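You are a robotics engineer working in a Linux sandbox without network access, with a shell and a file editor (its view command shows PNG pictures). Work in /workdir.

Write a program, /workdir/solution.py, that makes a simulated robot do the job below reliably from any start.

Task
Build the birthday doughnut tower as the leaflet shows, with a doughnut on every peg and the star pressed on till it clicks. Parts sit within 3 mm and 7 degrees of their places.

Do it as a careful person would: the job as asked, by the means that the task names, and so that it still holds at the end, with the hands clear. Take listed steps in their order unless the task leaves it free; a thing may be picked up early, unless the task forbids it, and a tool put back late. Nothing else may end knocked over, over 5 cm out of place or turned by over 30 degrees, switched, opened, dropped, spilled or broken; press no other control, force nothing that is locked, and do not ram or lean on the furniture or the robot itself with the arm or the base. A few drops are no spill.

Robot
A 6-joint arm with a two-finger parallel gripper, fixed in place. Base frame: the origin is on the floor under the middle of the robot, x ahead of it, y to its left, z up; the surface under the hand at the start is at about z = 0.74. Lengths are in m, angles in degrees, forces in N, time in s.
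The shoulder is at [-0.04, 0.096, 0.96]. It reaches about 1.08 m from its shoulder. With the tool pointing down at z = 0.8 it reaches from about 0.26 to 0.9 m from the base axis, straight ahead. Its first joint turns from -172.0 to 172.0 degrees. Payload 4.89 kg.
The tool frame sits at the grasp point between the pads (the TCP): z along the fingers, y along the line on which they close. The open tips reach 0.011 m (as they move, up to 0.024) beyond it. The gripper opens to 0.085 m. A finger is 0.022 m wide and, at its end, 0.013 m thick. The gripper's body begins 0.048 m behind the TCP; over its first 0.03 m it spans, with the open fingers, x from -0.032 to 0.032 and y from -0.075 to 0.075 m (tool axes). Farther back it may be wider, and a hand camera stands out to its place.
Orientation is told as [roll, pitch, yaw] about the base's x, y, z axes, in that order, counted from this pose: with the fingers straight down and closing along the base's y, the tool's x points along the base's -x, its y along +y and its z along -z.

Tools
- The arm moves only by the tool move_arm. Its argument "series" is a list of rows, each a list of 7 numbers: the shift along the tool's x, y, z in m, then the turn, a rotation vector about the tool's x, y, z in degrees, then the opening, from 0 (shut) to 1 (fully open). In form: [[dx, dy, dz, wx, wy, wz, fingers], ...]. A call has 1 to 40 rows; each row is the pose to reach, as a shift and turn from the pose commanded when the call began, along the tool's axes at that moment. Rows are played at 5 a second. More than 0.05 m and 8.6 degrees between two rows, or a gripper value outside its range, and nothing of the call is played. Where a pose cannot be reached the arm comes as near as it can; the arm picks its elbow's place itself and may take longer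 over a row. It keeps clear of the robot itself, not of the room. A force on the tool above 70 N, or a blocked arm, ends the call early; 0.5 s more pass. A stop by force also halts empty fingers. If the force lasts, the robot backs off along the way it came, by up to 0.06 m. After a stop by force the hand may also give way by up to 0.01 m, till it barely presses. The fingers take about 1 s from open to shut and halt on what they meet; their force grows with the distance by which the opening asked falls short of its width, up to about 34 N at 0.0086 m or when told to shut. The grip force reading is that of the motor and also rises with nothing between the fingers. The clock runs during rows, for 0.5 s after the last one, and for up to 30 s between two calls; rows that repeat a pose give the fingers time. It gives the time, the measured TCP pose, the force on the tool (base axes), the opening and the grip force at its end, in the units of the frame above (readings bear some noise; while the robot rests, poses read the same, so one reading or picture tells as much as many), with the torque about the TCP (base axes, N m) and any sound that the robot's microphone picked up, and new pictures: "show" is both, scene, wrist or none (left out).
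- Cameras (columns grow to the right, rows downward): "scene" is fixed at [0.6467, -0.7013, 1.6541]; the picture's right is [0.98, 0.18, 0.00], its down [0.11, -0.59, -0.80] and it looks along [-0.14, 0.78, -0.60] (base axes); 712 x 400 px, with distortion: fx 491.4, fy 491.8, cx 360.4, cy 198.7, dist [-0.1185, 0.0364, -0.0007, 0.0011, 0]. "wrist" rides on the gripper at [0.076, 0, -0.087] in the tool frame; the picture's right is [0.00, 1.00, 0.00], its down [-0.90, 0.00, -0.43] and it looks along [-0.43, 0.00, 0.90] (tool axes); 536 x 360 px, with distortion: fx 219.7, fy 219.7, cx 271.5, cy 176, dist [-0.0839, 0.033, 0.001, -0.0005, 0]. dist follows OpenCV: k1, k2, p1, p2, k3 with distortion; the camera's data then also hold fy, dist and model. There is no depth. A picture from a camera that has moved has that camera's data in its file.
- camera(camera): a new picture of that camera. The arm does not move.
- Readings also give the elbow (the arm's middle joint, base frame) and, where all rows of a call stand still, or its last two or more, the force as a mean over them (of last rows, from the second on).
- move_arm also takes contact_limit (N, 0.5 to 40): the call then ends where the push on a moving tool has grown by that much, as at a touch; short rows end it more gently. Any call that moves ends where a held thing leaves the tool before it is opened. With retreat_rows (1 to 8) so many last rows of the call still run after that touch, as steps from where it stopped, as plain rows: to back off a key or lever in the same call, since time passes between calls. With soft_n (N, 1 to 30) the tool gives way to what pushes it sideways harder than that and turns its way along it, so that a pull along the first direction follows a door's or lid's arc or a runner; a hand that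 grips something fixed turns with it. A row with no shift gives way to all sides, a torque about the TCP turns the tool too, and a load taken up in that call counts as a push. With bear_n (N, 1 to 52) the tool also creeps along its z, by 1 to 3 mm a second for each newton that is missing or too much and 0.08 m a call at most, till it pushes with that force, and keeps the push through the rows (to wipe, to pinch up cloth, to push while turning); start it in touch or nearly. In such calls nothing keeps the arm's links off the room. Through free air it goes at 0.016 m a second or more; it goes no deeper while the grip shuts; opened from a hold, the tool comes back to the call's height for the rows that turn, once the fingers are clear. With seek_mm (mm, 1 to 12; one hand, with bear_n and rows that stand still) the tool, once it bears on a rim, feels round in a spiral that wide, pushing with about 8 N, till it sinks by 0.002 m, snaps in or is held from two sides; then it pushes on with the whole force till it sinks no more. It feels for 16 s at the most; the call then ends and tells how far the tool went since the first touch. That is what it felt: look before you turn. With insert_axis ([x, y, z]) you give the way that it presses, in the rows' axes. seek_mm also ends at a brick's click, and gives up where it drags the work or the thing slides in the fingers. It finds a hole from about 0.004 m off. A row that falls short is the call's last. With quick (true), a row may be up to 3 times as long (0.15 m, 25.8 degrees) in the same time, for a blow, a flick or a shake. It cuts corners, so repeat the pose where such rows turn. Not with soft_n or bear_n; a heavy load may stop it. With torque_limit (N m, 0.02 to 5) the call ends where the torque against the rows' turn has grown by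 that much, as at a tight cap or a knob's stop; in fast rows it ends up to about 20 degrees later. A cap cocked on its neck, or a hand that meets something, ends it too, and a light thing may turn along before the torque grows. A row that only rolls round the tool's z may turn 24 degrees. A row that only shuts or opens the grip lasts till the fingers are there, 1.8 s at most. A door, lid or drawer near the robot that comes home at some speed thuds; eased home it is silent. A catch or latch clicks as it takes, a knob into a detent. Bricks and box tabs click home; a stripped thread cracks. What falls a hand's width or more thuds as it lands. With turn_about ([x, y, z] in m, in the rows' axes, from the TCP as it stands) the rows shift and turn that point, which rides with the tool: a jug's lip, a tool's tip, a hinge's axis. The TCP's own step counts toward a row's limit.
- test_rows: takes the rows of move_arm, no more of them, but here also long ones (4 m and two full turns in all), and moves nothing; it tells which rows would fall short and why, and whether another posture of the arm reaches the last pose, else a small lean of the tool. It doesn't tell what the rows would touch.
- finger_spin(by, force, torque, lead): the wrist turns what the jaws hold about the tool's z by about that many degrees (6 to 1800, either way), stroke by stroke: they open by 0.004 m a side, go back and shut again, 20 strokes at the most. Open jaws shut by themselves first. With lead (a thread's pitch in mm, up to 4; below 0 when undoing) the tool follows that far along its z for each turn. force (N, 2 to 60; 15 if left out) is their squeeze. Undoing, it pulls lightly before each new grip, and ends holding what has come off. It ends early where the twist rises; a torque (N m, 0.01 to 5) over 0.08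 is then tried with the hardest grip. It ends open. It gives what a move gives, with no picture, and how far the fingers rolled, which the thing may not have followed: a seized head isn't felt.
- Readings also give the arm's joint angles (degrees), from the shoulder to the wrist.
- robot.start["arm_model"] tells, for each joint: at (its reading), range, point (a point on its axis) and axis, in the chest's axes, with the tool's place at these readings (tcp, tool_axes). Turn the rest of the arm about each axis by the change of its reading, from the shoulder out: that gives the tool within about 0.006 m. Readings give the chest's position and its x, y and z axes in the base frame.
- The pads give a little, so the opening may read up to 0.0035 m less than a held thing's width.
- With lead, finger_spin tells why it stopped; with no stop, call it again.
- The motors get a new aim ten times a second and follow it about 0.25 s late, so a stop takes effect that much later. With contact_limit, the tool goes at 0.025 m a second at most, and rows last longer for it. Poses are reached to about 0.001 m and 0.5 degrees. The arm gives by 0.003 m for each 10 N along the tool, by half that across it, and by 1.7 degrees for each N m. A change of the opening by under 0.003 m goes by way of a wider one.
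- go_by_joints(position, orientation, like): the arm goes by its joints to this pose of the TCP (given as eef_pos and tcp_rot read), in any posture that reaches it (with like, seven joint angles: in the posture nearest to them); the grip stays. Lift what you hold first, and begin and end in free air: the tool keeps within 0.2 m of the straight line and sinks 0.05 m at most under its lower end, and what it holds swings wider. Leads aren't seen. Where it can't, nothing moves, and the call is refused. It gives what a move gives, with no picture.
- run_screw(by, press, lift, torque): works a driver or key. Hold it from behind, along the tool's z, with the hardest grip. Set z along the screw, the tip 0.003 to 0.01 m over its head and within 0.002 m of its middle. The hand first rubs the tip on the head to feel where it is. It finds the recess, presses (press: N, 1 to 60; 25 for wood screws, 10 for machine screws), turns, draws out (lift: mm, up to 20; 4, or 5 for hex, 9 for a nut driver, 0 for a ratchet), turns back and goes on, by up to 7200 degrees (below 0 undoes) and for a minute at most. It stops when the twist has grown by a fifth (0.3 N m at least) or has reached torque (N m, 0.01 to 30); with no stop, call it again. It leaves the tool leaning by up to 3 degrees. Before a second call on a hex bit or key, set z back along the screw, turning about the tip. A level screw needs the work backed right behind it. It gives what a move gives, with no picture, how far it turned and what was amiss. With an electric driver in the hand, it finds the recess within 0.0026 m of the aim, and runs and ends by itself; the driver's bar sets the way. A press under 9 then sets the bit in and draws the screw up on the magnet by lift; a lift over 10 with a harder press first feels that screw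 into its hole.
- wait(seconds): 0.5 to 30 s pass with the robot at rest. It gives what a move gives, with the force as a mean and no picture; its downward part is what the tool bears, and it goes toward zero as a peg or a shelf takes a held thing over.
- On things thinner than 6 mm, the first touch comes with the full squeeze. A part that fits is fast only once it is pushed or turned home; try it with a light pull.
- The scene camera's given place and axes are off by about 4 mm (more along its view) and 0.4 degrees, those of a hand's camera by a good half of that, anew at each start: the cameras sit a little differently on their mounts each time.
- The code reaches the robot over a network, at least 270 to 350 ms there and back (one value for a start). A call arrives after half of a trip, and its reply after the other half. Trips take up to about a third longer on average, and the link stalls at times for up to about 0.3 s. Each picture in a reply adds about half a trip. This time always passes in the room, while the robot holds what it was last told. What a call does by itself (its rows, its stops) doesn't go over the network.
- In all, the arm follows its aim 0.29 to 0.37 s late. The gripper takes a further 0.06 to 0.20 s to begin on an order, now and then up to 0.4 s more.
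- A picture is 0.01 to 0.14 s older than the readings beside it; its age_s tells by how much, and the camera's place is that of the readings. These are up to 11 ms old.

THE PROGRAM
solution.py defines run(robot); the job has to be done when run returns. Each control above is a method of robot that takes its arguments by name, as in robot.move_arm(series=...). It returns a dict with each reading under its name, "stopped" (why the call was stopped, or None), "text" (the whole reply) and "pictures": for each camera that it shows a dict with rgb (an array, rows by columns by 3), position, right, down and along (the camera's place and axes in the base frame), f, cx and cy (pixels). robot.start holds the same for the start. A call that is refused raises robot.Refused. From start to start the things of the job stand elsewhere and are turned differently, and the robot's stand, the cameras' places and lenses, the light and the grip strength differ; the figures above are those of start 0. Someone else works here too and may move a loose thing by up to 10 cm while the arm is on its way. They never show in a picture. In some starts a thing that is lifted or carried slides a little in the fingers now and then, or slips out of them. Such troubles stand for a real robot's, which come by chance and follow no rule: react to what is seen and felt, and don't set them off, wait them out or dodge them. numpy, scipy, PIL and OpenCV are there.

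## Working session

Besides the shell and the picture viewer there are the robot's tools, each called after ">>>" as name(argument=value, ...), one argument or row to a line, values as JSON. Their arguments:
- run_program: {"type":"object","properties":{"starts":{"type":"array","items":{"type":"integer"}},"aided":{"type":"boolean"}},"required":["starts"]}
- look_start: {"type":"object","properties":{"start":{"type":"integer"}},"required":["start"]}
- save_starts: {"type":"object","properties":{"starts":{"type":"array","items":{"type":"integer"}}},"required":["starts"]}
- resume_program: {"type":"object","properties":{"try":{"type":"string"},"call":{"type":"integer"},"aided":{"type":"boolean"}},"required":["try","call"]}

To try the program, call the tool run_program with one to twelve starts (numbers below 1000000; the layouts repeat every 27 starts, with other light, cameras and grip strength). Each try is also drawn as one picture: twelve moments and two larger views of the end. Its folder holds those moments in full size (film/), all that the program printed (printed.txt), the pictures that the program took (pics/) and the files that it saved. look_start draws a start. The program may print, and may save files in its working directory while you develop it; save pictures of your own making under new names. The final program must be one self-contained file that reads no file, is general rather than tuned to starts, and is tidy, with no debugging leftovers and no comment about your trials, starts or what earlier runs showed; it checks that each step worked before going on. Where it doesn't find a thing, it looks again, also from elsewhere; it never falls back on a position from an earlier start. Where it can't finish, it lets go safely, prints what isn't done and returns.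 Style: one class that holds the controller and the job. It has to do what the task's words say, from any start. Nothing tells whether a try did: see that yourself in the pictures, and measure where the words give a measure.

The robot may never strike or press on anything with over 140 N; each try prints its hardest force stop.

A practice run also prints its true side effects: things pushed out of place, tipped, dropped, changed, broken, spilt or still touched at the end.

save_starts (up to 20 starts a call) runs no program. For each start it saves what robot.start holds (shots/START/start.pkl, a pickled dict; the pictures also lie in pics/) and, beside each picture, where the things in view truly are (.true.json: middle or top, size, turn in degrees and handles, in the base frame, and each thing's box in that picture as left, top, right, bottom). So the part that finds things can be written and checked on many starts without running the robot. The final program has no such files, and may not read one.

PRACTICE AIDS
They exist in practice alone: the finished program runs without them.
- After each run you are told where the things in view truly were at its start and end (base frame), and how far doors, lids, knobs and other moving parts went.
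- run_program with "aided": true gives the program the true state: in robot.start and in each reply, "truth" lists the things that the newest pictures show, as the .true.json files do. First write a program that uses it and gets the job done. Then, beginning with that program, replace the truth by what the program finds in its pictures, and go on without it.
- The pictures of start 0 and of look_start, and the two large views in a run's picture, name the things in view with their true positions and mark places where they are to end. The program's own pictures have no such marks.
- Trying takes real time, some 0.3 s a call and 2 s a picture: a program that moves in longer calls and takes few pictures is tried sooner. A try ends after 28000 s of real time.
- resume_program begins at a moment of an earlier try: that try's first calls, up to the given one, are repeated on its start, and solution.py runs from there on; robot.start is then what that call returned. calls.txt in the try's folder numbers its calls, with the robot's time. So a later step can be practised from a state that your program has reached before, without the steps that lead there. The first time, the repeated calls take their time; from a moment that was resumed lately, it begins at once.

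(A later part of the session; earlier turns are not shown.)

View /workdir/runs/010_start0/film.png

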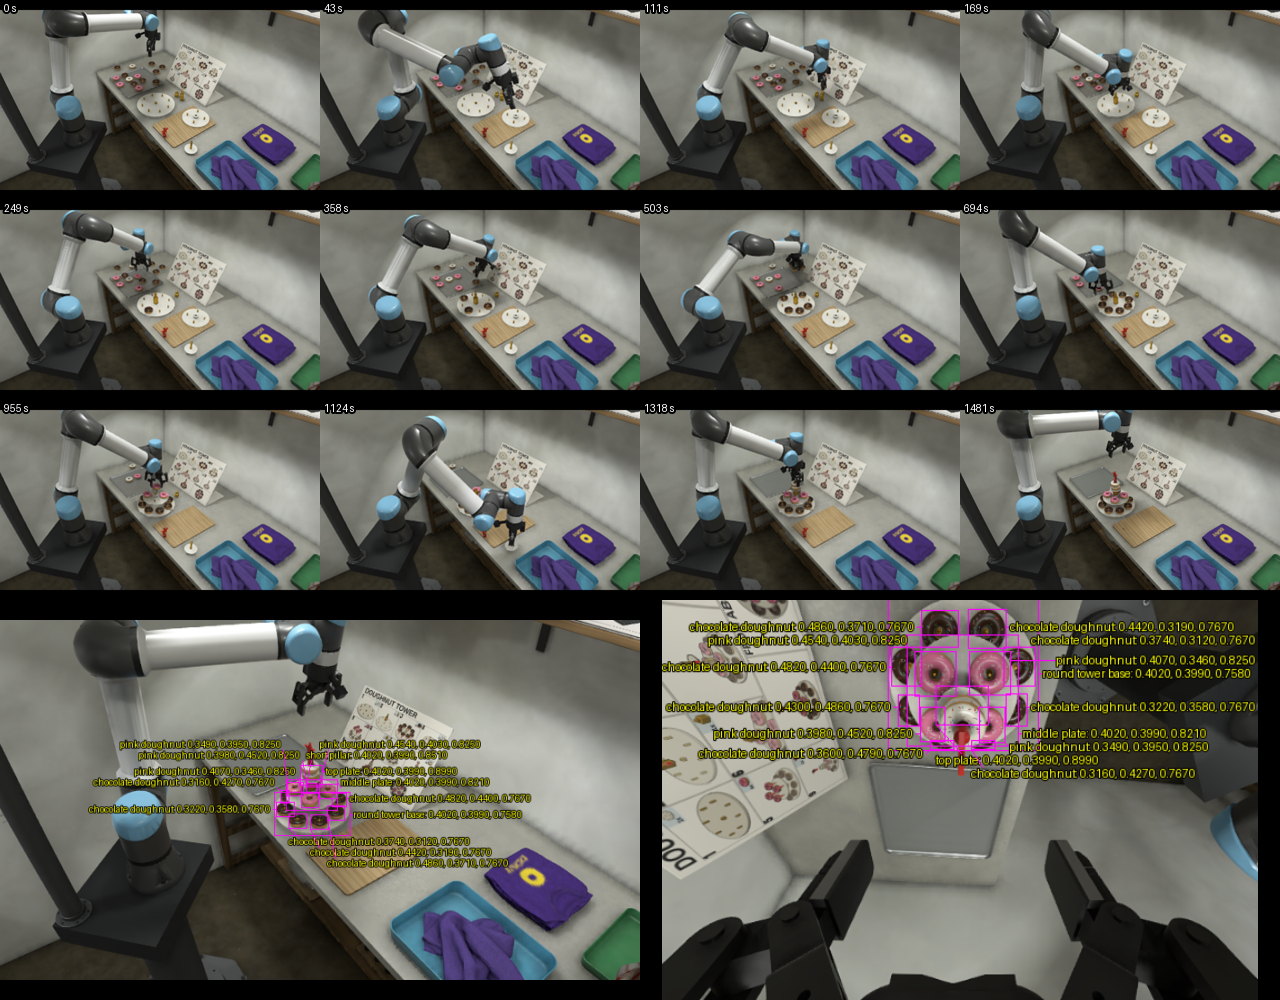

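```bash
cd /workdir && wc -l src/*.py dev_tail.py && cat src/a_geometry.py src/b_hand.py
```

```text
  195 src/a_geometry.py
  104 src/b_hand.py
  268 src/c_vision.py
  218 src/d_scene.py
  130 src/e_plan.py
  571 src/f_job.py
   79 dev_tail.py
 1565 total
"""Builds the birthday doughnut tower with one arm and the camera on its wrist.

Things are unions of convex solids. Their poses come from fitting the solids' outlines to the
pictures, and the same solids serve to plan grasps and paths. Poses are 4 x 4 matrices in the
base frame; a part's own frame has its origin under its foot and its z up along its axis.
"""
from functools import lru_cache
from itertools import combinations, product
from types import SimpleNamespace as Record

import cv2
import numpy as np
from scipy import ndimage
from scipy.spatial import ConvexHull
from scipy.spatial.transform import Rotation

MM = 0.001
TABLE_Z = 0.74
FULL_OPENING = 0.085
UP = np.array([0.0, 0.0, 1.0])
FINGERS_DOWN = np.diag([-1.0, 1.0, -1.0, 1.0])


# ---------------------------------------------------------------- geometry

def wrap(angle, period=360.0):
    return (angle + period / 2) % period - period / 2


def shift(*offset):
    pose = np.eye(4)
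    pose[:3, 3] = np.ravel(offset)
    return pose


def turn(*rotvec):
    """The pose of a rotation vector in degrees."""
    pose = np.eye(4)
    pose[:3, :3] = cv2.Rodrigues(np.radians(np.ravel(rotvec).astype(float)))[0]
    return pose


def rotvec_of(pose):
    return Rotation.from_matrix(pose[:3, :3]).as_rotvec(degrees=True)


def apply(pose, points):
    """Moves points (n, 3) by one pose, or by each of a stack of poses."""
    return points @ np.swapaxes(pose[..., :3, :3], -1, -2) + pose[..., None, :3, 3]


def distance_between(pose, other):
    return np.linalg.norm((pose - other)[:3, 3])


def heading(angle):
    return np.array([np.cos(np.radians(angle)), np.sin(np.radians(angle)), 0.0])


def swing_and_twist(pose):
    """Splits a rotation into a turn about z (twist) and then a lean of z (swing, a rotation vector)."""
    axis = np.cross(UP, pose[:3, 2])
    swing = axis / max(np.linalg.norm(axis), 1e-12) * tilt_of(pose)
    flat = turn(-swing) @ pose
    return swing, np.degrees(np.arctan2(flat[1, 0], flat[0, 0]))


def tilt_of(pose):
    return np.degrees(np.arccos(np.clip(pose[2, 2], -1, 1)))


def yaw_of(pose):
    return swing_and_twist(pose)[1]


def upright(pose):
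    return shift(pose[:3, 3]) @ turn(0, 0, yaw_of(pose))


def aim(yaw, tilt=0.0):
    """A tool that points down, its tips swung by tilt towards yaw; the camera rides behind."""
    return turn(0, 0, yaw) @ turn(0, -tilt, 0) @ FINGERS_DOWN


def ramp(value, low, high):
    return np.clip((value - low) / (high - low), 0, 1)


# ---------------------------------------------------------------- solids and parts

def posed(piece, pose):
    points, normals = apply(pose, piece.points), piece.planes[:, :3] @ pose[:3, :3].T
    return Record(points=points, paint=piece.paint, low=points.min(0), high=points.max(0),
                  planes=np.column_stack([normals, piece.planes[:, 3] - normals @ pose[:3, 3]]))


def solid(points, paint=None, hull=None):
    """A convex solid: its corners for drawing, and the planes of a plain hull for distances."""
    points = np.asarray(points, float)
    planes = ConvexHull(points if hull is None else hull).equations
    return posed(Record(points=points, paint=paint, planes=np.unique(planes.round(6), axis=0)), np.eye(4))


def lathe(paint, sides, profile, at=(0, 0, 0)):
    """A round or square solid from (radius or half width, height) pairs in mm."""
    def rings(count, pairs):
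        scale = 2 ** 0.5 if count == 4 else 1
        return np.array([heading(45 + 360 * k / count) * radius * scale + UP * z + at
                         for radius, z in pairs for k in range(count)]) * MM

    widest = max(radius for radius, _ in profile)
    hull = rings(min(sides, 24), [(widest, profile[0][1]), (widest, profile[-1][1])])
    return solid(rings(sides, profile), paint, hull)


def block(xs, ys, zs):
    return np.array(list(product(xs, ys, zs)), float)


def pillar(body, spigot):
    return [lathe('gold', 4, [(11.4, 0), (11.4, body)]),
            lathe('gold', 4, [(5.8, body), (5.8, spigot - 4), (3.4, spigot)])]


def pegs(places, deck):
    return [lathe('gold', 12, [(4, deck), (4, deck + 15.5), (2, deck + 20)], at) for at in places]


def star_ray(angle):
    corners = [heading(90 + angle + side) * radius for side, radius in ((0, 25.5), (-36, 10.7), (36, 10.7), (0, 0))]
    return solid([[x * MM, y * MM, (46 + z) * MM] for x, z, _ in corners for y in (-2.8, 2.8)], 'red')


BASE_PEGS = [90 * heading(22.5 + 45 * k) for k in range(8)]
MIDDLE_PEGS = [53 * heading(45 + 90 * k) for k in range(4)]
DOUGHNUTS = ('chocolate', 'pink', 'white')
DOUGH = lathe('dough', 36, [(17.5, 0), (24.3, 2.5), (27.3, 7), (27.5, 12), (27.2, 15)])
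SOLIDS = {
    'base': [lathe('plate', 96, [(123.2, 0), (123.2, 16)]), lathe('gold', 4, [(5.8, 16), (5.8, 26), (3.2, 30)]),
             *pegs(BASE_PEGS, 16)],
    'long pillar': pillar(52, 87),
    'middle plate': [lathe('plate', 64, [(82.6, 0), (82.6, 6)]), lathe('plate', 24, [(15, 6), (15, 22)]),
                     *pegs(MIDDLE_PEGS, 6)],
    'short pillar': pillar(30, 43),
    'top plate': [lathe('plate', 24, [(15, 0), (15, 14)]), lathe('plate', 48, [(33.7, 14), (33.7, 18)]),
                  lathe('gold', 16, [(5, 18), (5, 68)]), lathe('gold', 12, [(3, 68), (3, 77), (2.2, 79)])],
    'star': [lathe('red', 20, [(8.8, 0), (8.8, 18), (2.8, 23)]), lathe('red', 12, [(2.8, 23), (2.8, 40)]),
             *[star_ray(72 * k) for k in range(5)]],
    **{kind: [DOUGH, lathe(kind, 36, [(27.2, 15), (26.9, 17), (25, 20), (18.8, 22.3)])] for kind in DOUGHNUTS},
}
# The height (mm) of each part's middle, as its colour shows it.
MIDDLE = {'base': 16, 'long pillar': 33, 'middle plate': 6, 'short pillar': 17, 'top plate': 44, 'star': 36,
          **dict.fromkeys(DOUGHNUTS, 11.5)}
# The turn about its axis (degrees) after which a part fits the same way again; round parts have small steps.
SYMMETRY = {'base': 90, 'long pillar': 90, 'middle plate': 90, 'short pillar': 90, 'top plate': 15, 'star': 180,
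            **dict.fromkeys(DOUGHNUTS, 10)}


def make_thing(kind, pose):
    return Record(kind=kind, pose=pose, solids=SOLIDS[kind], score=0.0, sure=False, doubted=False, place=None)


def moved(thing, pose):
    return Record(**{**vars(thing), 'pose': pose})


def middle_of(thing):
    return thing.pose[:3, 3] + thing.pose[:3, 2] * MIDDLE[thing.kind] * MM


def corners_of(thing):
    return apply(thing.pose, np.vstack([piece.points for piece in thing.solids]))


def solids_of(things):
    return [posed(piece, thing.pose) for thing in things for piece in thing.solids]


def gaps(balls, solids, within=0.05):
    """The least gap between each set of balls (sets, n, 4) and each solid, as (sets, solids); at most within."""
    least, flat = np.full((len(balls), len(solids) + 1), within), balls.reshape(-1, 4)
    low, high = (np.ascontiguousarray(flat[:, :3].T + side * (flat[:, 3] + within)) for side in (-1, 1))
    lowest, highest = low.min(1), high.max(1)
    for column, piece in enumerate(solids):
        if (lowest < piece.high).all() and (piece.low < highest).all():
            near = np.flatnonzero(low[2] < piece.high[2])
            for axis in range(3):
                near = near[(low[axis, near] < piece.high[axis]) & (piece.low[axis] < high[axis, near])]
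            depth = (piece.planes[:, :3] @ flat[near, :3].T + piece.planes[:, 3:]).max(0)
            np.minimum.at(least[:, column], near // balls.shape[1], depth - flat[near, 3])
    return least


def gap_at(point, solids):
    return gaps(np.r_[point, 0][None, None], solids).min()


# ---------------------------------------------------------------- the hand (tool frame)

CAMERA_AT = np.array([76, 0, -87]) * MM
CAMERA_LEAN = 25.5
STAND_OFF = 0.085


def tip_depth(opening):
    """How far the finger tips reach beyond the TCP; the fingers swing on 57.5 mm links."""
    return -0.033 + np.sqrt(0.0575 ** 2 - (opening / 2 - 0.0057) ** 2)


@lru_cache(maxsize=None)
def finger_corners(opening_mm):
    """The corners of both fingers, their links and the palm, as convex solids."""
    half, tip = opening_mm / 2, tip_depth(opening_mm * MM) / MM
    finger = np.vstack([block((-11, 11), (half, half + 13), (tip,)), block((-11, 11), (half, half + 18), (tip - 40,))])
    links = np.vstack([block((-14, 14), (half - 1, half + 34), (tip - 39,)), block((-20, 20), (7, 75), (-85,)),
                       block((-20, 20), (half - 1, half + 34), (tip - 56,))])
    palm = block((-32, 32), (0, 40), (-61, -85))
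    return [corners * [MM, side * MM, MM] for corners in (finger, links, palm) for side in (-1, 1)]


@lru_cache(maxsize=None)
def hand_balls(opening_mm):
    """Balls (x, y, z, radius) that cover the hand, its camera and the last joint."""
    half, tip = opening_mm / 2, tip_depth(opening_mm * MM) / MM
    balls = [(x, side * (half + y), tip - z, 0) for side in (-1, 1) for z in (0, 6, 12, 20, 28, 36)
             for x in (-11, -5.5, 0, 5.5, 11) for y in (0, 6.5, 13 + z / 8) if z == 0 or abs(x) == 11 or y > 10]
    for side, share in product((-1, 1), (0, 0.33, 0.67, 1)):
        z = (tip - 48) * (1 - share) - 88 * share
        inner, outer = (half + 7) * (1 - share) + 14 * share, (half + 24) * (1 - share) + 62 * share
        balls += [(x, side * y, z, 10) for x in (-10, 0, 10) for y in (inner, (inner + outer) / 2, outer)]
    balls += [(x, y, -73, 12) for x in (-20, 0, 20) for y in (-24, -8, 8, 24)]
    balls += [(0, 0, z, 43) for z in range(-108, -290, -30)]
    balls += [(76, -12, -89, 27), (76, 12, -89, 27), (55, 0, -115, 27), (-42, 0, -120, 22)]
    return np.array(balls) * MM


def part_balls(thing):
    """Points that cover a carried part, in its own frame."""
    points = np.vstack([piece.points * [share, share, 1] for piece in thing.solids for share in (1, 0.7, 0.35)])
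    points = points[np.unique(np.rint(points / 0.012), axis=0, return_index=True)[1]]
    return np.c_[points, np.full(len(points), 2 * MM)]


def carried(poses, balls):
    return np.concatenate([apply(poses, balls[:, :3]), np.broadcast_to(balls[:, 3:], (len(poses), len(balls), 1))], -1)


def gap_between(thing, solids):
    return gaps(carried(thing.pose[None], part_balls(thing)), solids).min()


def glide(start, end, step=0.015, angle=5.0, rough_twist=0.0, bulge=np.zeros(3), straighten=0.0):
    """Tool poses from start (left out) to end. The way may bulge, and the tool may stand straighter halfway.

    Of the two ways round, the tool turns the one nearer to rough_twist.
    """
    (swing0, twist0), (swing1, twist1) = (swing_and_twist(pose @ FINGERS_DOWN) for pose in (start, end))
    lean0, lean1 = turn(0, 0, -twist0)[:3, :3] @ swing0, turn(0, 0, -twist1)[:3, :3] @ swing1
    twist, way = rough_twist + wrap(twist1 - twist0 - rough_twist), end[:3, 3] - start[:3, 3]
    turning = abs(twist) + np.linalg.norm(lean1 - lean0) + np.pi * straighten * max(map(np.linalg.norm, (lean0, lean1)))
    count = int(max((np.linalg.norm(way) + np.pi * np.linalg.norm(bulge)) / step, turning / angle)) + 1
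    poses = []
    for share in np.arange(1, count + 1) / count:
        hump = np.sin(np.pi * share)
        poses.append(shift(start[:3, 3] + way * share + bulge * hump) @ turn(0, 0, twist0 + twist * share)
                     @ turn((lean0 + (lean1 - lean0) * share) * (1 - straighten * hump)) @ FINGERS_DOWN)
    return np.array(poses)


# ---------------------------------------------------------------- grasps
# Where the pads may hold each part: (width, height on its axis, turn of the jaws about it, bite of the tips, cost).

HOLDS = {
    'long pillar': [(24, 38, 0, 14, 0), (24, 38, 0, 7, 0.4), (24, 38, 0, 1, 0.9), (12, 70, 0, 12, 0.6), (24, 18, 0, 7, 0.8)],
    'short pillar': [(24, 19, 0, 10, 0), (24, 20, 0, 6, 0.4), (24, 18, 0, 1, 0.9), (12, 37, 0, 5, 1.2)],
    'middle plate': [(30, 15.5, spin, bite, cost) for spin in (0, 30, 60) for bite, cost in ((6, 0), (4, 0.6))],
    'top plate': [(10, 48, 0, 14, 0), (10, 40, 0, 7, 0.5), (10, 56, 0, 7, 0.7)],
    'star': [(6, 46, 0, 12, 0), (6, 46, 0, 6, 0.5), *[(17.6, 11, spin, 4.5, 1) for spin in (90, 75, 105)]],
    **dict.fromkeys(DOUGHNUTS, [(55, 11.5, 0, 7, 0), (55, 11.5, 0, 4.5, 0.5)]),
}


@lru_cache(maxsize=None)
def grasps(kind):
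    """The tool's poses in the part's frame, cheapest first. The tool leans about the line on which the jaws close."""
    found, corners = [], np.vstack([piece.points for piece in SOLIDS[kind]])
    for width, height, spin, bite, cost in HOLDS[kind]:
        fingers = [solid(points) for points in finger_corners(round(width + 3))]
        for lean, aside in product(np.arange(-180, 180, 7.5), (0, -5, 5)):
            pose = shift(0, 0, height * MM) @ aim(spin, lean) @ shift(aside * MM, 0, bite * MM - tip_depth(width * MM))
            free = gaps(carried(np.linalg.inv(pose)[None], np.pad(corners, ((0, 0), (0, 1)))), fingers).min() > 1 * MM
            if free and abs(lean) <= (180 if kind in DOUGHNUTS else 90) and (lean or not aside):
                found.append(Record(pose=pose, width=width * MM, cost=cost + abs(lean) / 30 + abs(aside) / 12))
    return sorted(found, key=lambda grasp: grasp.cost)


@lru_cache(maxsize=None)
def spins(kind):
    return np.array([turn(0, 0, angle) for angle in range(0, 360, SYMMETRY[kind])])
```

```bash
cd /workdir && cat src/e_plan.py
```

```text
# ---------------------------------------------------------------- the arm and its paths

SHOULDER = np.array([0.06, 0, 0.96])
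UPPER_ARM, FOREARM, SIDE_STEP, WRIST_STEP, HAND_LENGTH = 0.425, 0.392, 0.134, 0.1, 0.242
LONGEST_SPAN = 0.808
CEILING = 1.14
# The ways to vary a path, plainest first: its rise, its bulge away from the robot, and the tool's straightening.
DETOURS = sorted(product(np.arange(0, 0.34, 0.02), (0, 0.07, -0.07, 0.14, -0.14, -0.21), (0, 0.9)),
                 key=lambda way: way[0] + abs(way[1]) / 2.5 + way[2] / 15)


def posture(poses):
    """For each tool pose: the arm's span, its last joint's angle, balls that cover it, and its slack.

    The slack falls from 1 to 0 as the arm nears one of its limits.
    """
    across, along = poses[:, :3, 0], poses[:, :3, 2]
    wrist = poses[:, :3, 3] - HAND_LENGTH * along - SHOULDER
    radius = np.hypot(wrist[:, 0], wrist[:, 1])
    bearing = np.arctan2(wrist[:, 1], wrist[:, 0]) - np.arcsin(np.minimum(SIDE_STEP / radius, 1))
    side = np.c_[-np.sin(bearing), np.cos(bearing), 0 * bearing]
    spread = np.linalg.norm(np.cross(along, side), axis=1) + 1e-9
    step = np.cross(along, side) / spread[:, None]
    end = wrist - WRIST_STEP * step - SIDE_STEP * side
    span = np.linalg.norm(end, axis=1, keepdims=True)
    share = (UPPER_ARM ** 2 - FOREARM ** 2 + span ** 2) / (2 * span)
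    elbow = (end * share + np.cross(end, side) * np.sqrt(np.maximum(UPPER_ARM ** 2 - share ** 2, 0))) / span
    roll = np.degrees(np.arctan2((np.cross(across, step) * along).sum(1), -(across * step).sum(1)))
    centres = SHOULDER + np.stack([wrist, end + SIDE_STEP * side, end + SIDE_STEP * side / 2,
                                   *[end + (elbow - end) * k / 5 for k in range(6)],
                                   *[elbow * k / 5 + SIDE_STEP * side for k in (3, 4, 5)]], 1)
    slack = np.min([(LONGEST_SPAN - span[:, 0]) / 0.04, (span[:, 0] - 0.24) / 0.05, (radius - 0.29) / 0.05,
                    (166 - abs(roll)) / 25, (spread - 0.45) / 0.2], 0).clip(max=1)
    return Record(span=span[:, 0], roll=roll, slack=slack,
                  balls=np.concatenate([centres, np.full((*centres.shape[:2], 1), 0.07)], -1))


def bearing_of(point):
    return np.degrees(np.arctan2(point[1] - SHOULDER[1], point[0] - SHOULDER[0]))


def raised(pose, rise):
    """The pose lifted, and drawn in as far as the arm's reach asks."""
    pose = shift(0, 0, np.clip(CEILING - pose[2, 3], 0, rise)) @ pose
    excess = max(posture(pose[None]).span[0] - LONGEST_SPAN + 2 * MM, 0)
    return shift(-1.2 * excess * heading(bearing_of(pose[:3, 3]))) @ pose


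def backed_off(tools, distance):
    """Tool poses moved as nearly upwards as they can go between the open jaws."""
    way = UP - tools[..., 2:3, 1] * tools[..., :3, 1]
    tools = tools.copy()
    tools[..., :3, 3] += distance * way / np.linalg.norm(way, axis=-1, keepdims=True)
    return tools


def clearance(poses, balls, solids):
    """At each pose, the least gap that the arm and the balls on its tool keep from the solids and the table's rims."""
    body = np.concatenate([carried(poses, balls), posture(poses).balls], 1)
    return np.minimum(gaps(body, solids).min(1), (body[..., 2] - body[..., 3]).min(1) - TABLE_Z - 0.012)


def find_route(start, goal, balls, solids, margin=0.016):
    """The lowest free way up, across and down, as tool poses, or None."""
    ends = np.array([start, goal])
    tight, least_slack = min(clearance(ends, balls, solids).min(), 4 * MM) - 2 * MM, min(posture(ends).slack.min(), 0)
    outward = heading(bearing_of(ends[:, :3, 3].mean(0)))
    twist = wrap(bearing_of(goal[:3, 3]) - bearing_of(start[:3, 3])) - np.diff(posture(ends).roll)[0]
    for rise, bulge, straighten in DETOURS:
        over_start, over_goal = raised(start, rise), raised(goal, rise)
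        legs = [glide(start, over_start), glide(over_start, over_goal, 0.03, 6.5, twist, bulge * outward, straighten),
                glide(over_goal, goal)]
        route = np.concatenate([legs[0], [over_start], legs[1], [over_goal], legs[2]])
        arm = posture(route)
        if arm.slack.min() > least_slack - 0.03 and abs(np.diff(arm.roll)).max() < 45:
            gap = clearance(route, balls, solids)
            if gap.min() > tight and gap[len(legs[0]):-len(legs[2])].min() > margin:
                return route
    return None


def find_vantages(point, distance, count, balls, solids):
    """Free tool poses whose camera looks at the point from well apart directions, in the order of the wrist's turn."""
    sight = turn(0, -CAMERA_LEAN, 0)[:3, 2]
    choices = np.array(list(product((1, 1.25, 1.55, 1.9), (-15, 0, 15, 30, 45), range(0, 360, 20))))
    poses = np.array([shift(point) @ aim(yaw, tilt) @ shift(-CAMERA_AT - far * distance * sight)
                      for far, tilt, yaw in choices])
    arm, sights = posture(poses), poses[:, :3, :3] @ sight
    lines = point - sights[:, None] * np.arange(0.04, distance, 0.02)[:, None]
    hidden = gaps(np.concatenate([lines, np.full((*lines.shape[:2], 1), 0.01)], -1), solids).min(1) < 0
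    cost = 2 * choices[:, 0] + abs(choices[:, 1] - 5) / 45 + abs(arm.roll) / 250 + 1.5 * hidden
    cost[(arm.slack < 0.2) | (clearance(poses, balls, solids) < 0.025)] = np.inf
    chosen = []
    while len(chosen) < count and np.isfinite(cost.min()):
        chosen.append(cost.argmin())
        cost = cost + 3 * ramp(-np.linalg.norm(sights - sights[chosen[-1]], axis=1), -0.8, 0)
    return poses[sorted(chosen, key=lambda index: arm.roll[index])]


def crowding(gap, enough):
    """The cost of coming closer than enough."""
    return np.where(gap > 1 * MM, 4 * ramp(-gap, -enough, 0) ** 2, np.inf)


def rate_holds(tools, part, width, openings, solids, ground, limit):
    """For each tool pose that holds the part: the cost of coming and going there, and the best opening for it.

    Openings are pairs of a width beyond the part's and its cost; ground gives the height of the low things.
    Costs above the limit may be given as endless.
    """
    arm, top = posture(tools), posture(backed_off(tools, STAND_OFF))
    slack = np.where(abs(arm.roll - top.roll) < 45, np.minimum(arm.slack, top.slack), -1)
    shut, floor = hand_balls(round(width / MM)), np.clip(corners_of(part)[:, 2].min(), TABLE_Z, TABLE_Z + 0.012)
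    lowest = (tools[:, 2, :3] @ shut[:, :3].T - shut[:, 3]).min(1) + tools[:, 2, 3]
    plain = crowding(lowest - floor, 4.5 * MM) + 1.5 * (1 - slack) ** 2 + 2 * (1 + tools[:, 2, 2]) + abs(arm.roll) / 400
    plain[(slack <= 0) | (tools[:, 2, 2] > 0.05) | (abs(tools[:, 2, 1]) > 0.75)] = np.inf
    costs, own = np.full((len(openings), len(tools)), np.inf), solids_of([part])
    enough = np.array([2.5] * len(own) + [5 if piece.paint == 'plate' else 10 for piece in solids] + [1]) * MM
    for row, (extra, cost) in enumerate(openings):
        usable = plain + cost < np.minimum(costs.min(0), limit)
        if usable.any() and width + extra <= FULL_OPENING:
            way = np.concatenate([backed_off(tools[usable], distance) for distance in (0, 0.015, 0.04, STAND_OFF)])
            hand = carried(way, hand_balls(round((width + extra) / MM)))
            gap = gaps(np.concatenate([hand, posture(way).balls], 1), own + solids, 0.01)
            gap, low = gap.reshape(4, usable.sum(), -1).min(0), hand[:usable.sum()]
            overlap = (ground(low[..., :3]) - low[..., 2] + low[..., 3]).max(1)
            costs[row, usable] = plain[usable] + cost + crowding(gap, enough).max(1) + 1.5 * ramp(overlap, -3 * MM, 2 * MM)
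    return costs.min(0), width + np.array([extra for extra, _ in openings])[costs.argmin(0)]
```

```bash
cd /workdir && sed -n 1,290p src/f_job.py
```

```text
# ---------------------------------------------------------------- the job

# The leaflet's steps in their order: the part that gives the frame, and the places in that frame (mm).
STEPS = {
    'long pillar': ('base', [UP * 16]),
    'chocolate': ('base', [peg + UP * 16 for peg in BASE_PEGS]),
    'middle plate': ('base', [UP * 68]),
    'pink': ('middle plate', [peg + UP * 6 for peg in MIDDLE_PEGS]),
    'short pillar': ('base', [UP * 90]),
    'top plate': ('base', [UP * 120]),
    'white': ('base', [UP * 138, UP * 161]),
    'star': ('base', [UP * 188]),
}
# How far (mm) each part goes down over its peg.
ENTRY = {'long pillar': 14, 'chocolate': 20, 'middle plate': 35, 'pink': 20, 'short pillar': 13, 'top plate': 13,
         'white': 61, 'star': 11}
# The tilt at which a part lies on the table, or from which a doughnut topples onto its underside.
LYING = {'long pillar': 90, 'short pillar': 90, 'top plate': 116, 'star': 96, **dict.fromkeys(DOUGHNUTS, 72)}
# Where fits of two parts cover the same pixels, the larger part is the likelier one.
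HEAD_START = {'middle plate': 0.3, 'top plate': 0.2, 'long pillar': 0.15}
# How far the tool may have to turn a part over its place to find the fit.
SWEEP = {'top plate': 105}
PICK_OPENINGS = ((16 * MM, 0), (11 * MM, 0.3), (7 * MM, 0.9))
RELEASE_OPENINGS = ((9 * MM, 0), (6 * MM, 0.4), (42 * MM, 1.5))
# Rounds of stations over the table: (radius, bearings, tilt).
SURVEYS = ([(0.52, (5, 30, 55, 80), 0), (0.58, (80, 55, 30, 5), 22)],
           [(0.42, (-15, 17, 42, 67, 95), -8), (0.62, (70, 45, 18, -10), 10)])
PASS_SCORE = 0.4


class TowerBuilder:
    """Finds the parts and builds the tower step by step.

    A step that goes wrong raises RuntimeError; the builder then looks again and makes a new plan.
    """

    def __init__(self, robot):
        self.robot = robot
        self.held, self.clicked = None, False
        self.read(robot.start)
        self.command, self.opening = self.tool, FULL_OPENING
        self.gain, self.mount = np.ones(3, np.float32), np.eye(4)
        self.things, self.room = [], []
        self.table = self.chart = self.relief = self.trouble_at = None
        self.surveys = 0

    # ------------------------------------------------------------ moving

    def read(self, reply):
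        attitude = Rotation.from_euler('xyz', reply['tcp_rot'], degrees=True).as_rotvec(degrees=True)
        self.tool, self.width = shift(reply['eef_pos']) @ turn(attitude) @ FINGERS_DOWN, reply['width']
        self.clicked |= 'snap' in str(reply.get('heard'))

    def play(self, poses, opening=None, **options):
        """Runs the tool through the poses, and gives the last reply. Only a touch that was asked for may end it."""
        self.opening = self.opening if opening is None else opening
        while True:
            steps = np.linalg.inv(self.command) @ np.array(poses[:40])
            turns = Rotation.from_matrix(steps[:, :3, :3]).as_rotvec(degrees=True)
            count = max(np.cumprod(np.linalg.norm(turns, axis=1) < 150).sum(), 1)
            rows = np.c_[steps[:, :3, 3], turns, np.full(len(steps), self.opening / FULL_OPENING)][:count]
            reply = self.robot.move_arm(series=rows.tolist(), **options)
            self.read(reply)
            stopped = reply['stopped'] or next((key for key in reply if 'out of reach' in key), '')
            self.command, poses = self.tool if stopped else poses[count - 1], poses[count:]
            if self.held and ('left the tool' in stopped or self.width < self.held.width - 3.5 * MM):
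                kind, self.held, self.trouble_at = self.held.kind, None, self.tool[:3, 3]
                raise RuntimeError(f'the {kind} slipped out of the fingers')
            if stopped and 'as was asked' not in stopped:
                raise RuntimeError(f'the arm was stopped: {stopped}')
            if stopped or not len(poses):
                return reply

    def slide(self, goal, step=0.01, touch=None):
        """Goes straight to the goal. With a touch (N) it stops there, and tells whether it did."""
        start, options = self.command, {'contact_limit': touch} if touch else {}
        if not self.play([*glide(start, goal, step, 4), goal], **options)['stopped']:
            return False
        way = goal[:3, 3] - start[:3, 3]
        self.command = shift(way * ((self.tool - goal)[:3, 3] @ way) / max(way @ way, 1e-9)) @ goal
        return True

    def rise(self, height, step=0.015):
        self.slide(shift(0, 0, height) @ self.command, step)

    def balls(self, opening=None):
        """Balls that cover the hand and what it holds, in the tool's frame."""
        if self.held:
            load = carried(self.held.pose[None], part_balls(self.held))[0]
            return np.vstack([hand_balls(round(self.width / MM)), load])
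        return hand_balls(round((opening or self.opening) / MM))

    def obstacles(self, but=None):
        return self.room + solids_of(self.others(but))

    def travel(self, goal, opening=None):
        routes = (find_route(self.command, goal, self.balls(opening), self.obstacles(), margin)
                  for margin in (0.016, 0.007))
        route = next((route for route in routes if route is not None), None)
        if route is None:
            raise RuntimeError('no free path was found')
        self.play(route, opening)

    # ------------------------------------------------------------ seeing

    def look(self):
        """Comes to rest and gives a view from the wrist."""
        shot = self.play([self.command] * 2, show='wrist')['pictures']['wrist']
        drift = np.linalg.inv(self.command) @ self.tool
        self.command = self.command @ shift(0.4 * drift[:3, 3]) @ turn(0.4 * rotvec_of(drift))
        return make_view(shot, self.gain, self.mount, self.tool, self.width)

    def look_at(self, point, count=3, distance=0.2):
        opening, views = None if self.held else FULL_OPENING, []
        vantages = find_vantages(point, distance, count, self.balls(opening), self.obstacles())
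        if len(vantages) < 2:
            raise RuntimeError('no place to look from was found')
        rolls = posture(np.array([self.command, vantages[0], vantages[-1]])).roll
        for vantage in vantages[::1 if abs(rolls[1] - rolls[0]) < abs(rolls[2] - rolls[0]) else -1]:
            self.travel(vantage, opening)
            views.append(self.look())
        return views

    def survey(self):
        """Views of the whole table; each survey uses other stations than the last."""
        views, self.surveys = [], self.surveys + 1
        for radius, bearings, tilt in SURVEYS[(self.surveys - 1) % len(SURVEYS)]:
            for bearing in bearings:
                station = shift(SHOULDER + radius * heading(bearing) + 0.12 * UP) @ aim(bearing, tilt)
                if clearance(station[None], self.balls(), self.obstacles())[0] > 0.02:
                    self.travel(station, FULL_OPENING)
                    views.append(self.look())
        return views

    def learn_room(self):
        """Surveys the table, calibrates the camera on the base, and finds the parts and what must be kept clear of."""
        self.rise(max(1.08 - self.command[2, 3], 0))
        views = self.survey()
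        self.gain = white_balance(views)
        for view in views:
            view.rgb *= self.gain
        self.chart = make_chart(SHOULDER + 0.55 * heading(50), 0.72, 2 * MM)
        self.room = find_leaflet(views)
        base = find_base(views, self.chart)
        if base is None:
            views += self.survey()
            base = find_base(views, self.chart)
        if base is None:
            raise RuntimeError('the base was not found')
        self.things = [base]
        close = self.look_at(middle_of(base), 4, 0.25)
        base, self.mount = calibrate(base, close + best_views(views, middle_of(base)))
        views += close
        for view in views:
            view.pose = view.given @ self.mount
        picture = blend(self.chart, TABLE_Z + 6 * MM, views, lambda view: view.rgb, 8)
        edges = straight_edges(self.chart, picture.mean(2))
        self.table, self.relief = find_table(edges, SHOULDER), find_relief(self.chart, picture, edges)
        self.things = [square_up(base, close, self.table)]
        self.room = find_leaflet(views) + find_clutter(self.chart, picture)
        self.take_stock(views, self.chart.centre, self.chart.reach)
        leftmost = max(apply(np.linalg.inv(self.table), corners_of(thing))[:, 1].max() for thing in self.things)
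        self.room += walls(self.table, find_wall(self.chart, picture.mean(2), self.table, leftmost))

    def ground(self, points):
        return TABLE_Z + read_chart(self.chart, self.relief, points)

    def others(self, but=None):
        return [thing for thing in self.things if thing is not but]

    def loose(self, kind=None):
        return [thing for thing in self.things[1:] if thing.place is None and kind in (None, thing.kind)]

    def lacking(self, kind):
        return len(STEPS[kind][1]) - sum(thing.kind == kind for thing in self.things)

    def take_stock(self, views, centre, reach, highest=0.012):
        """Checks the loose parts within reach of the centre, and searches there for those that are lacking."""
        candidates = []
        for thing in self.loose():
            near = best_views(views, middle_of(thing))
            if near and np.linalg.norm((middle_of(thing) - centre)[:2]) < reach:
                self.things = self.others(thing)
                candidates.append(settle(thing, near, self.things))
                if thing.kind not in DOUGHNUTS or candidates[-1].score < 0.6:
                    candidates.append(search(thing.kind, middle_of(thing), near, self.things))
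                self.things.append(thing)
                thing.doubted = True
        self.things = [thing for thing in self.things if not thing.doubted]
        self.accept([candidate for candidate in candidates if candidate.score > 0.6], views)
        chart = make_chart(centre, reach, 3 * MM)
        marked = lru_cache(maxsize=None)(lambda mark: seeds(mark, views, chart, highest))
        for kinds, tumbled in ((('middle plate', *DOUGHNUTS), False), (STEPS, True)):
            for kind in filter(self.lacking, kinds):
                for mark in MARKS[kind][:None if tumbled else 1]:
                    free = [seed for seed in marked(mark) if self.is_vacant(kind, seed) and best_views(views, seed)]
                    candidates += [search(kind, seed, best_views(views, seed), self.things, tumbled)
                                   for seed in free[:self.lacking(kind) + 3]]
            self.accept([one for one in candidates if one.kind in kinds and one.score > (PASS_SCORE if tumbled else 0.55)],
                        views)

    def is_vacant(self, kind, point):
        """Whether the point is on the table and not taken by anything that could be mistaken for such a part."""
        solids = [piece for piece in self.obstacles() if piece.paint in (None, *LOOKALIKES[kind])]
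        return gap_at(point, solids) > 3 * MM and apply(np.linalg.inv(self.table), point[None])[0, 0] > -0.01

    def accept(self, candidates, views):
        for thing in sorted(candidates, key=lambda one: -one.score - HEAD_START.get(one.kind, 0)):
            if self.lacking(thing.kind) and self.is_vacant(thing.kind, middle_of(thing)):
                ranges = [np.linalg.norm(view.pose[:3, 3] - middle_of(thing)) for view in best_views(views, middle_of(thing))]
                thing.sure = sum(far < 0.3 for far in ranges) >= 2 and len(views) < 6
                self.things.append(thing)

    def inspect(self, thing):
        point = self.trouble_at = middle_of(thing)
        self.take_stock(self.look_at(point), point, 0.13, max(corners_of(thing)[:, 2].min() - TABLE_Z, 0.012))

    def hunt(self, kind):
        """Looks for a lacking part: first round where the trouble was, then over the whole table."""
        if self.trouble_at is not None:
            point, self.trouble_at = np.r_[self.trouble_at[:2], TABLE_Z + 0.02], None
            self.take_stock(self.look_at(point, 3, 0.27), point, 0.22, self.highest_rest(point, 0.22))
        if not self.loose(kind):
            views = self.survey()
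            self.take_stock(views, self.chart.centre, self.chart.reach)
        if not self.loose(kind):
            point = middle_of(self.things[0])
            self.take_stock(self.look_at(point, 4, 0.27), point, 0.2, self.highest_rest(point, 0))

    def highest_rest(self, point, reach):
        """How high over the table a part near the point may have come to rest."""
        if np.linalg.norm((point - middle_of(self.things[0]))[:2]) > reach + 0.12:
            return 0.012
        return corners_of(self.tower())[:, 2].max() - TABLE_Z

    # ------------------------------------------------------------ the tower

    def tower(self):
        """The base with all that is built on it, as one thing."""
        base = moved(self.things[0], self.things[0].pose)
        base.solids = [posed(piece, np.linalg.inv(base.pose))
                       for piece in solids_of([base, *[thing for thing in self.things if thing.place is not None]])]
        return base

    def in_hand(self, view):
        return [moved(self.held, view.tool @ self.held.pose)] if self.held else []

    def check_tower(self, view):
        """Whether the view shows the tower where it was."""
        tower = self.tower()
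        seen = fit(tower, [view], (5, 5, 0, 0, 0, 2), self.loose() + self.in_hand(view))
        return seen.score > PASS_SCORE and distance_between(seen.pose, tower.pose) < 2 * MM

    def locate_tower(self, views=None):
        views, tower = views or self.look_at(middle_of(self.things[0]), 3, 0.27), self.tower()
        for view in views:
            mask_out(view, [piece.points for piece in solids_of(self.in_hand(view))])
        seen = fit(tower, views, (5, 5, 0, 0, 0, 3), self.loose())
        if seen.score < 0.5:
            seen = max(seen, find_again(tower, views), key=lambda one: one.score)
        if seen.score < 0.35:
            raise RuntimeError('the tower was not found')
        if distance_between(seen.pose, tower.pose) > 1.2 * MM or abs(wrap(yaw_of(seen.pose) - yaw_of(tower.pose))) > 0.8:
            for thing in [self.things[0], *[thing for thing in self.things if thing.place is not None]]:
                thing.pose = seen.pose @ np.linalg.inv(tower.pose) @ thing.pose

    def place_pose(self, kind, place):
        parent, places = STEPS[kind]
        return upright(next(thing for thing in self.things if thing.kind == parent).pose) @ shift(places[place] * MM)

    def goals(self, kind):
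        """The poses that are to be filled next in a step, and the numbers of their places."""
        offsets = STEPS[kind][1]
        empty = set(range(len(offsets))) - {thing.place for thing in self.things if thing.kind == kind}
        places = [place for place in sorted(empty) if offsets[place][2] == offsets[min(empty)][2]]
        return [self.place_pose(kind, place) for place in places], places

    def sits_at(self, thing, place, tolerance):
        error = np.linalg.inv(self.place_pose(thing.kind, place)) @ thing.pose
        twist = wrap(yaw_of(error), SYMMETRY[thing.kind]) if SYMMETRY[thing.kind] >= 90 else 0
        return (np.hypot(*error[:2, 3]) < tolerance and abs(error[2, 3]) < 1.5 * tolerance and tilt_of(error) < 6
                and abs(twist) < 5.5 and (self.clicked or thing.kind != 'star'))

    def confirm(self, thing, views, tolerance):
        """Measures a placed part; if it doesn't sit in its place, it counts as loose again."""
        seen = settle(thing, views, self.others(thing), 3)
        if seen.score < PASS_SCORE or not self.sits_at(seen, thing.place, tolerance):
            thing.place, thing.sure = None, False
```

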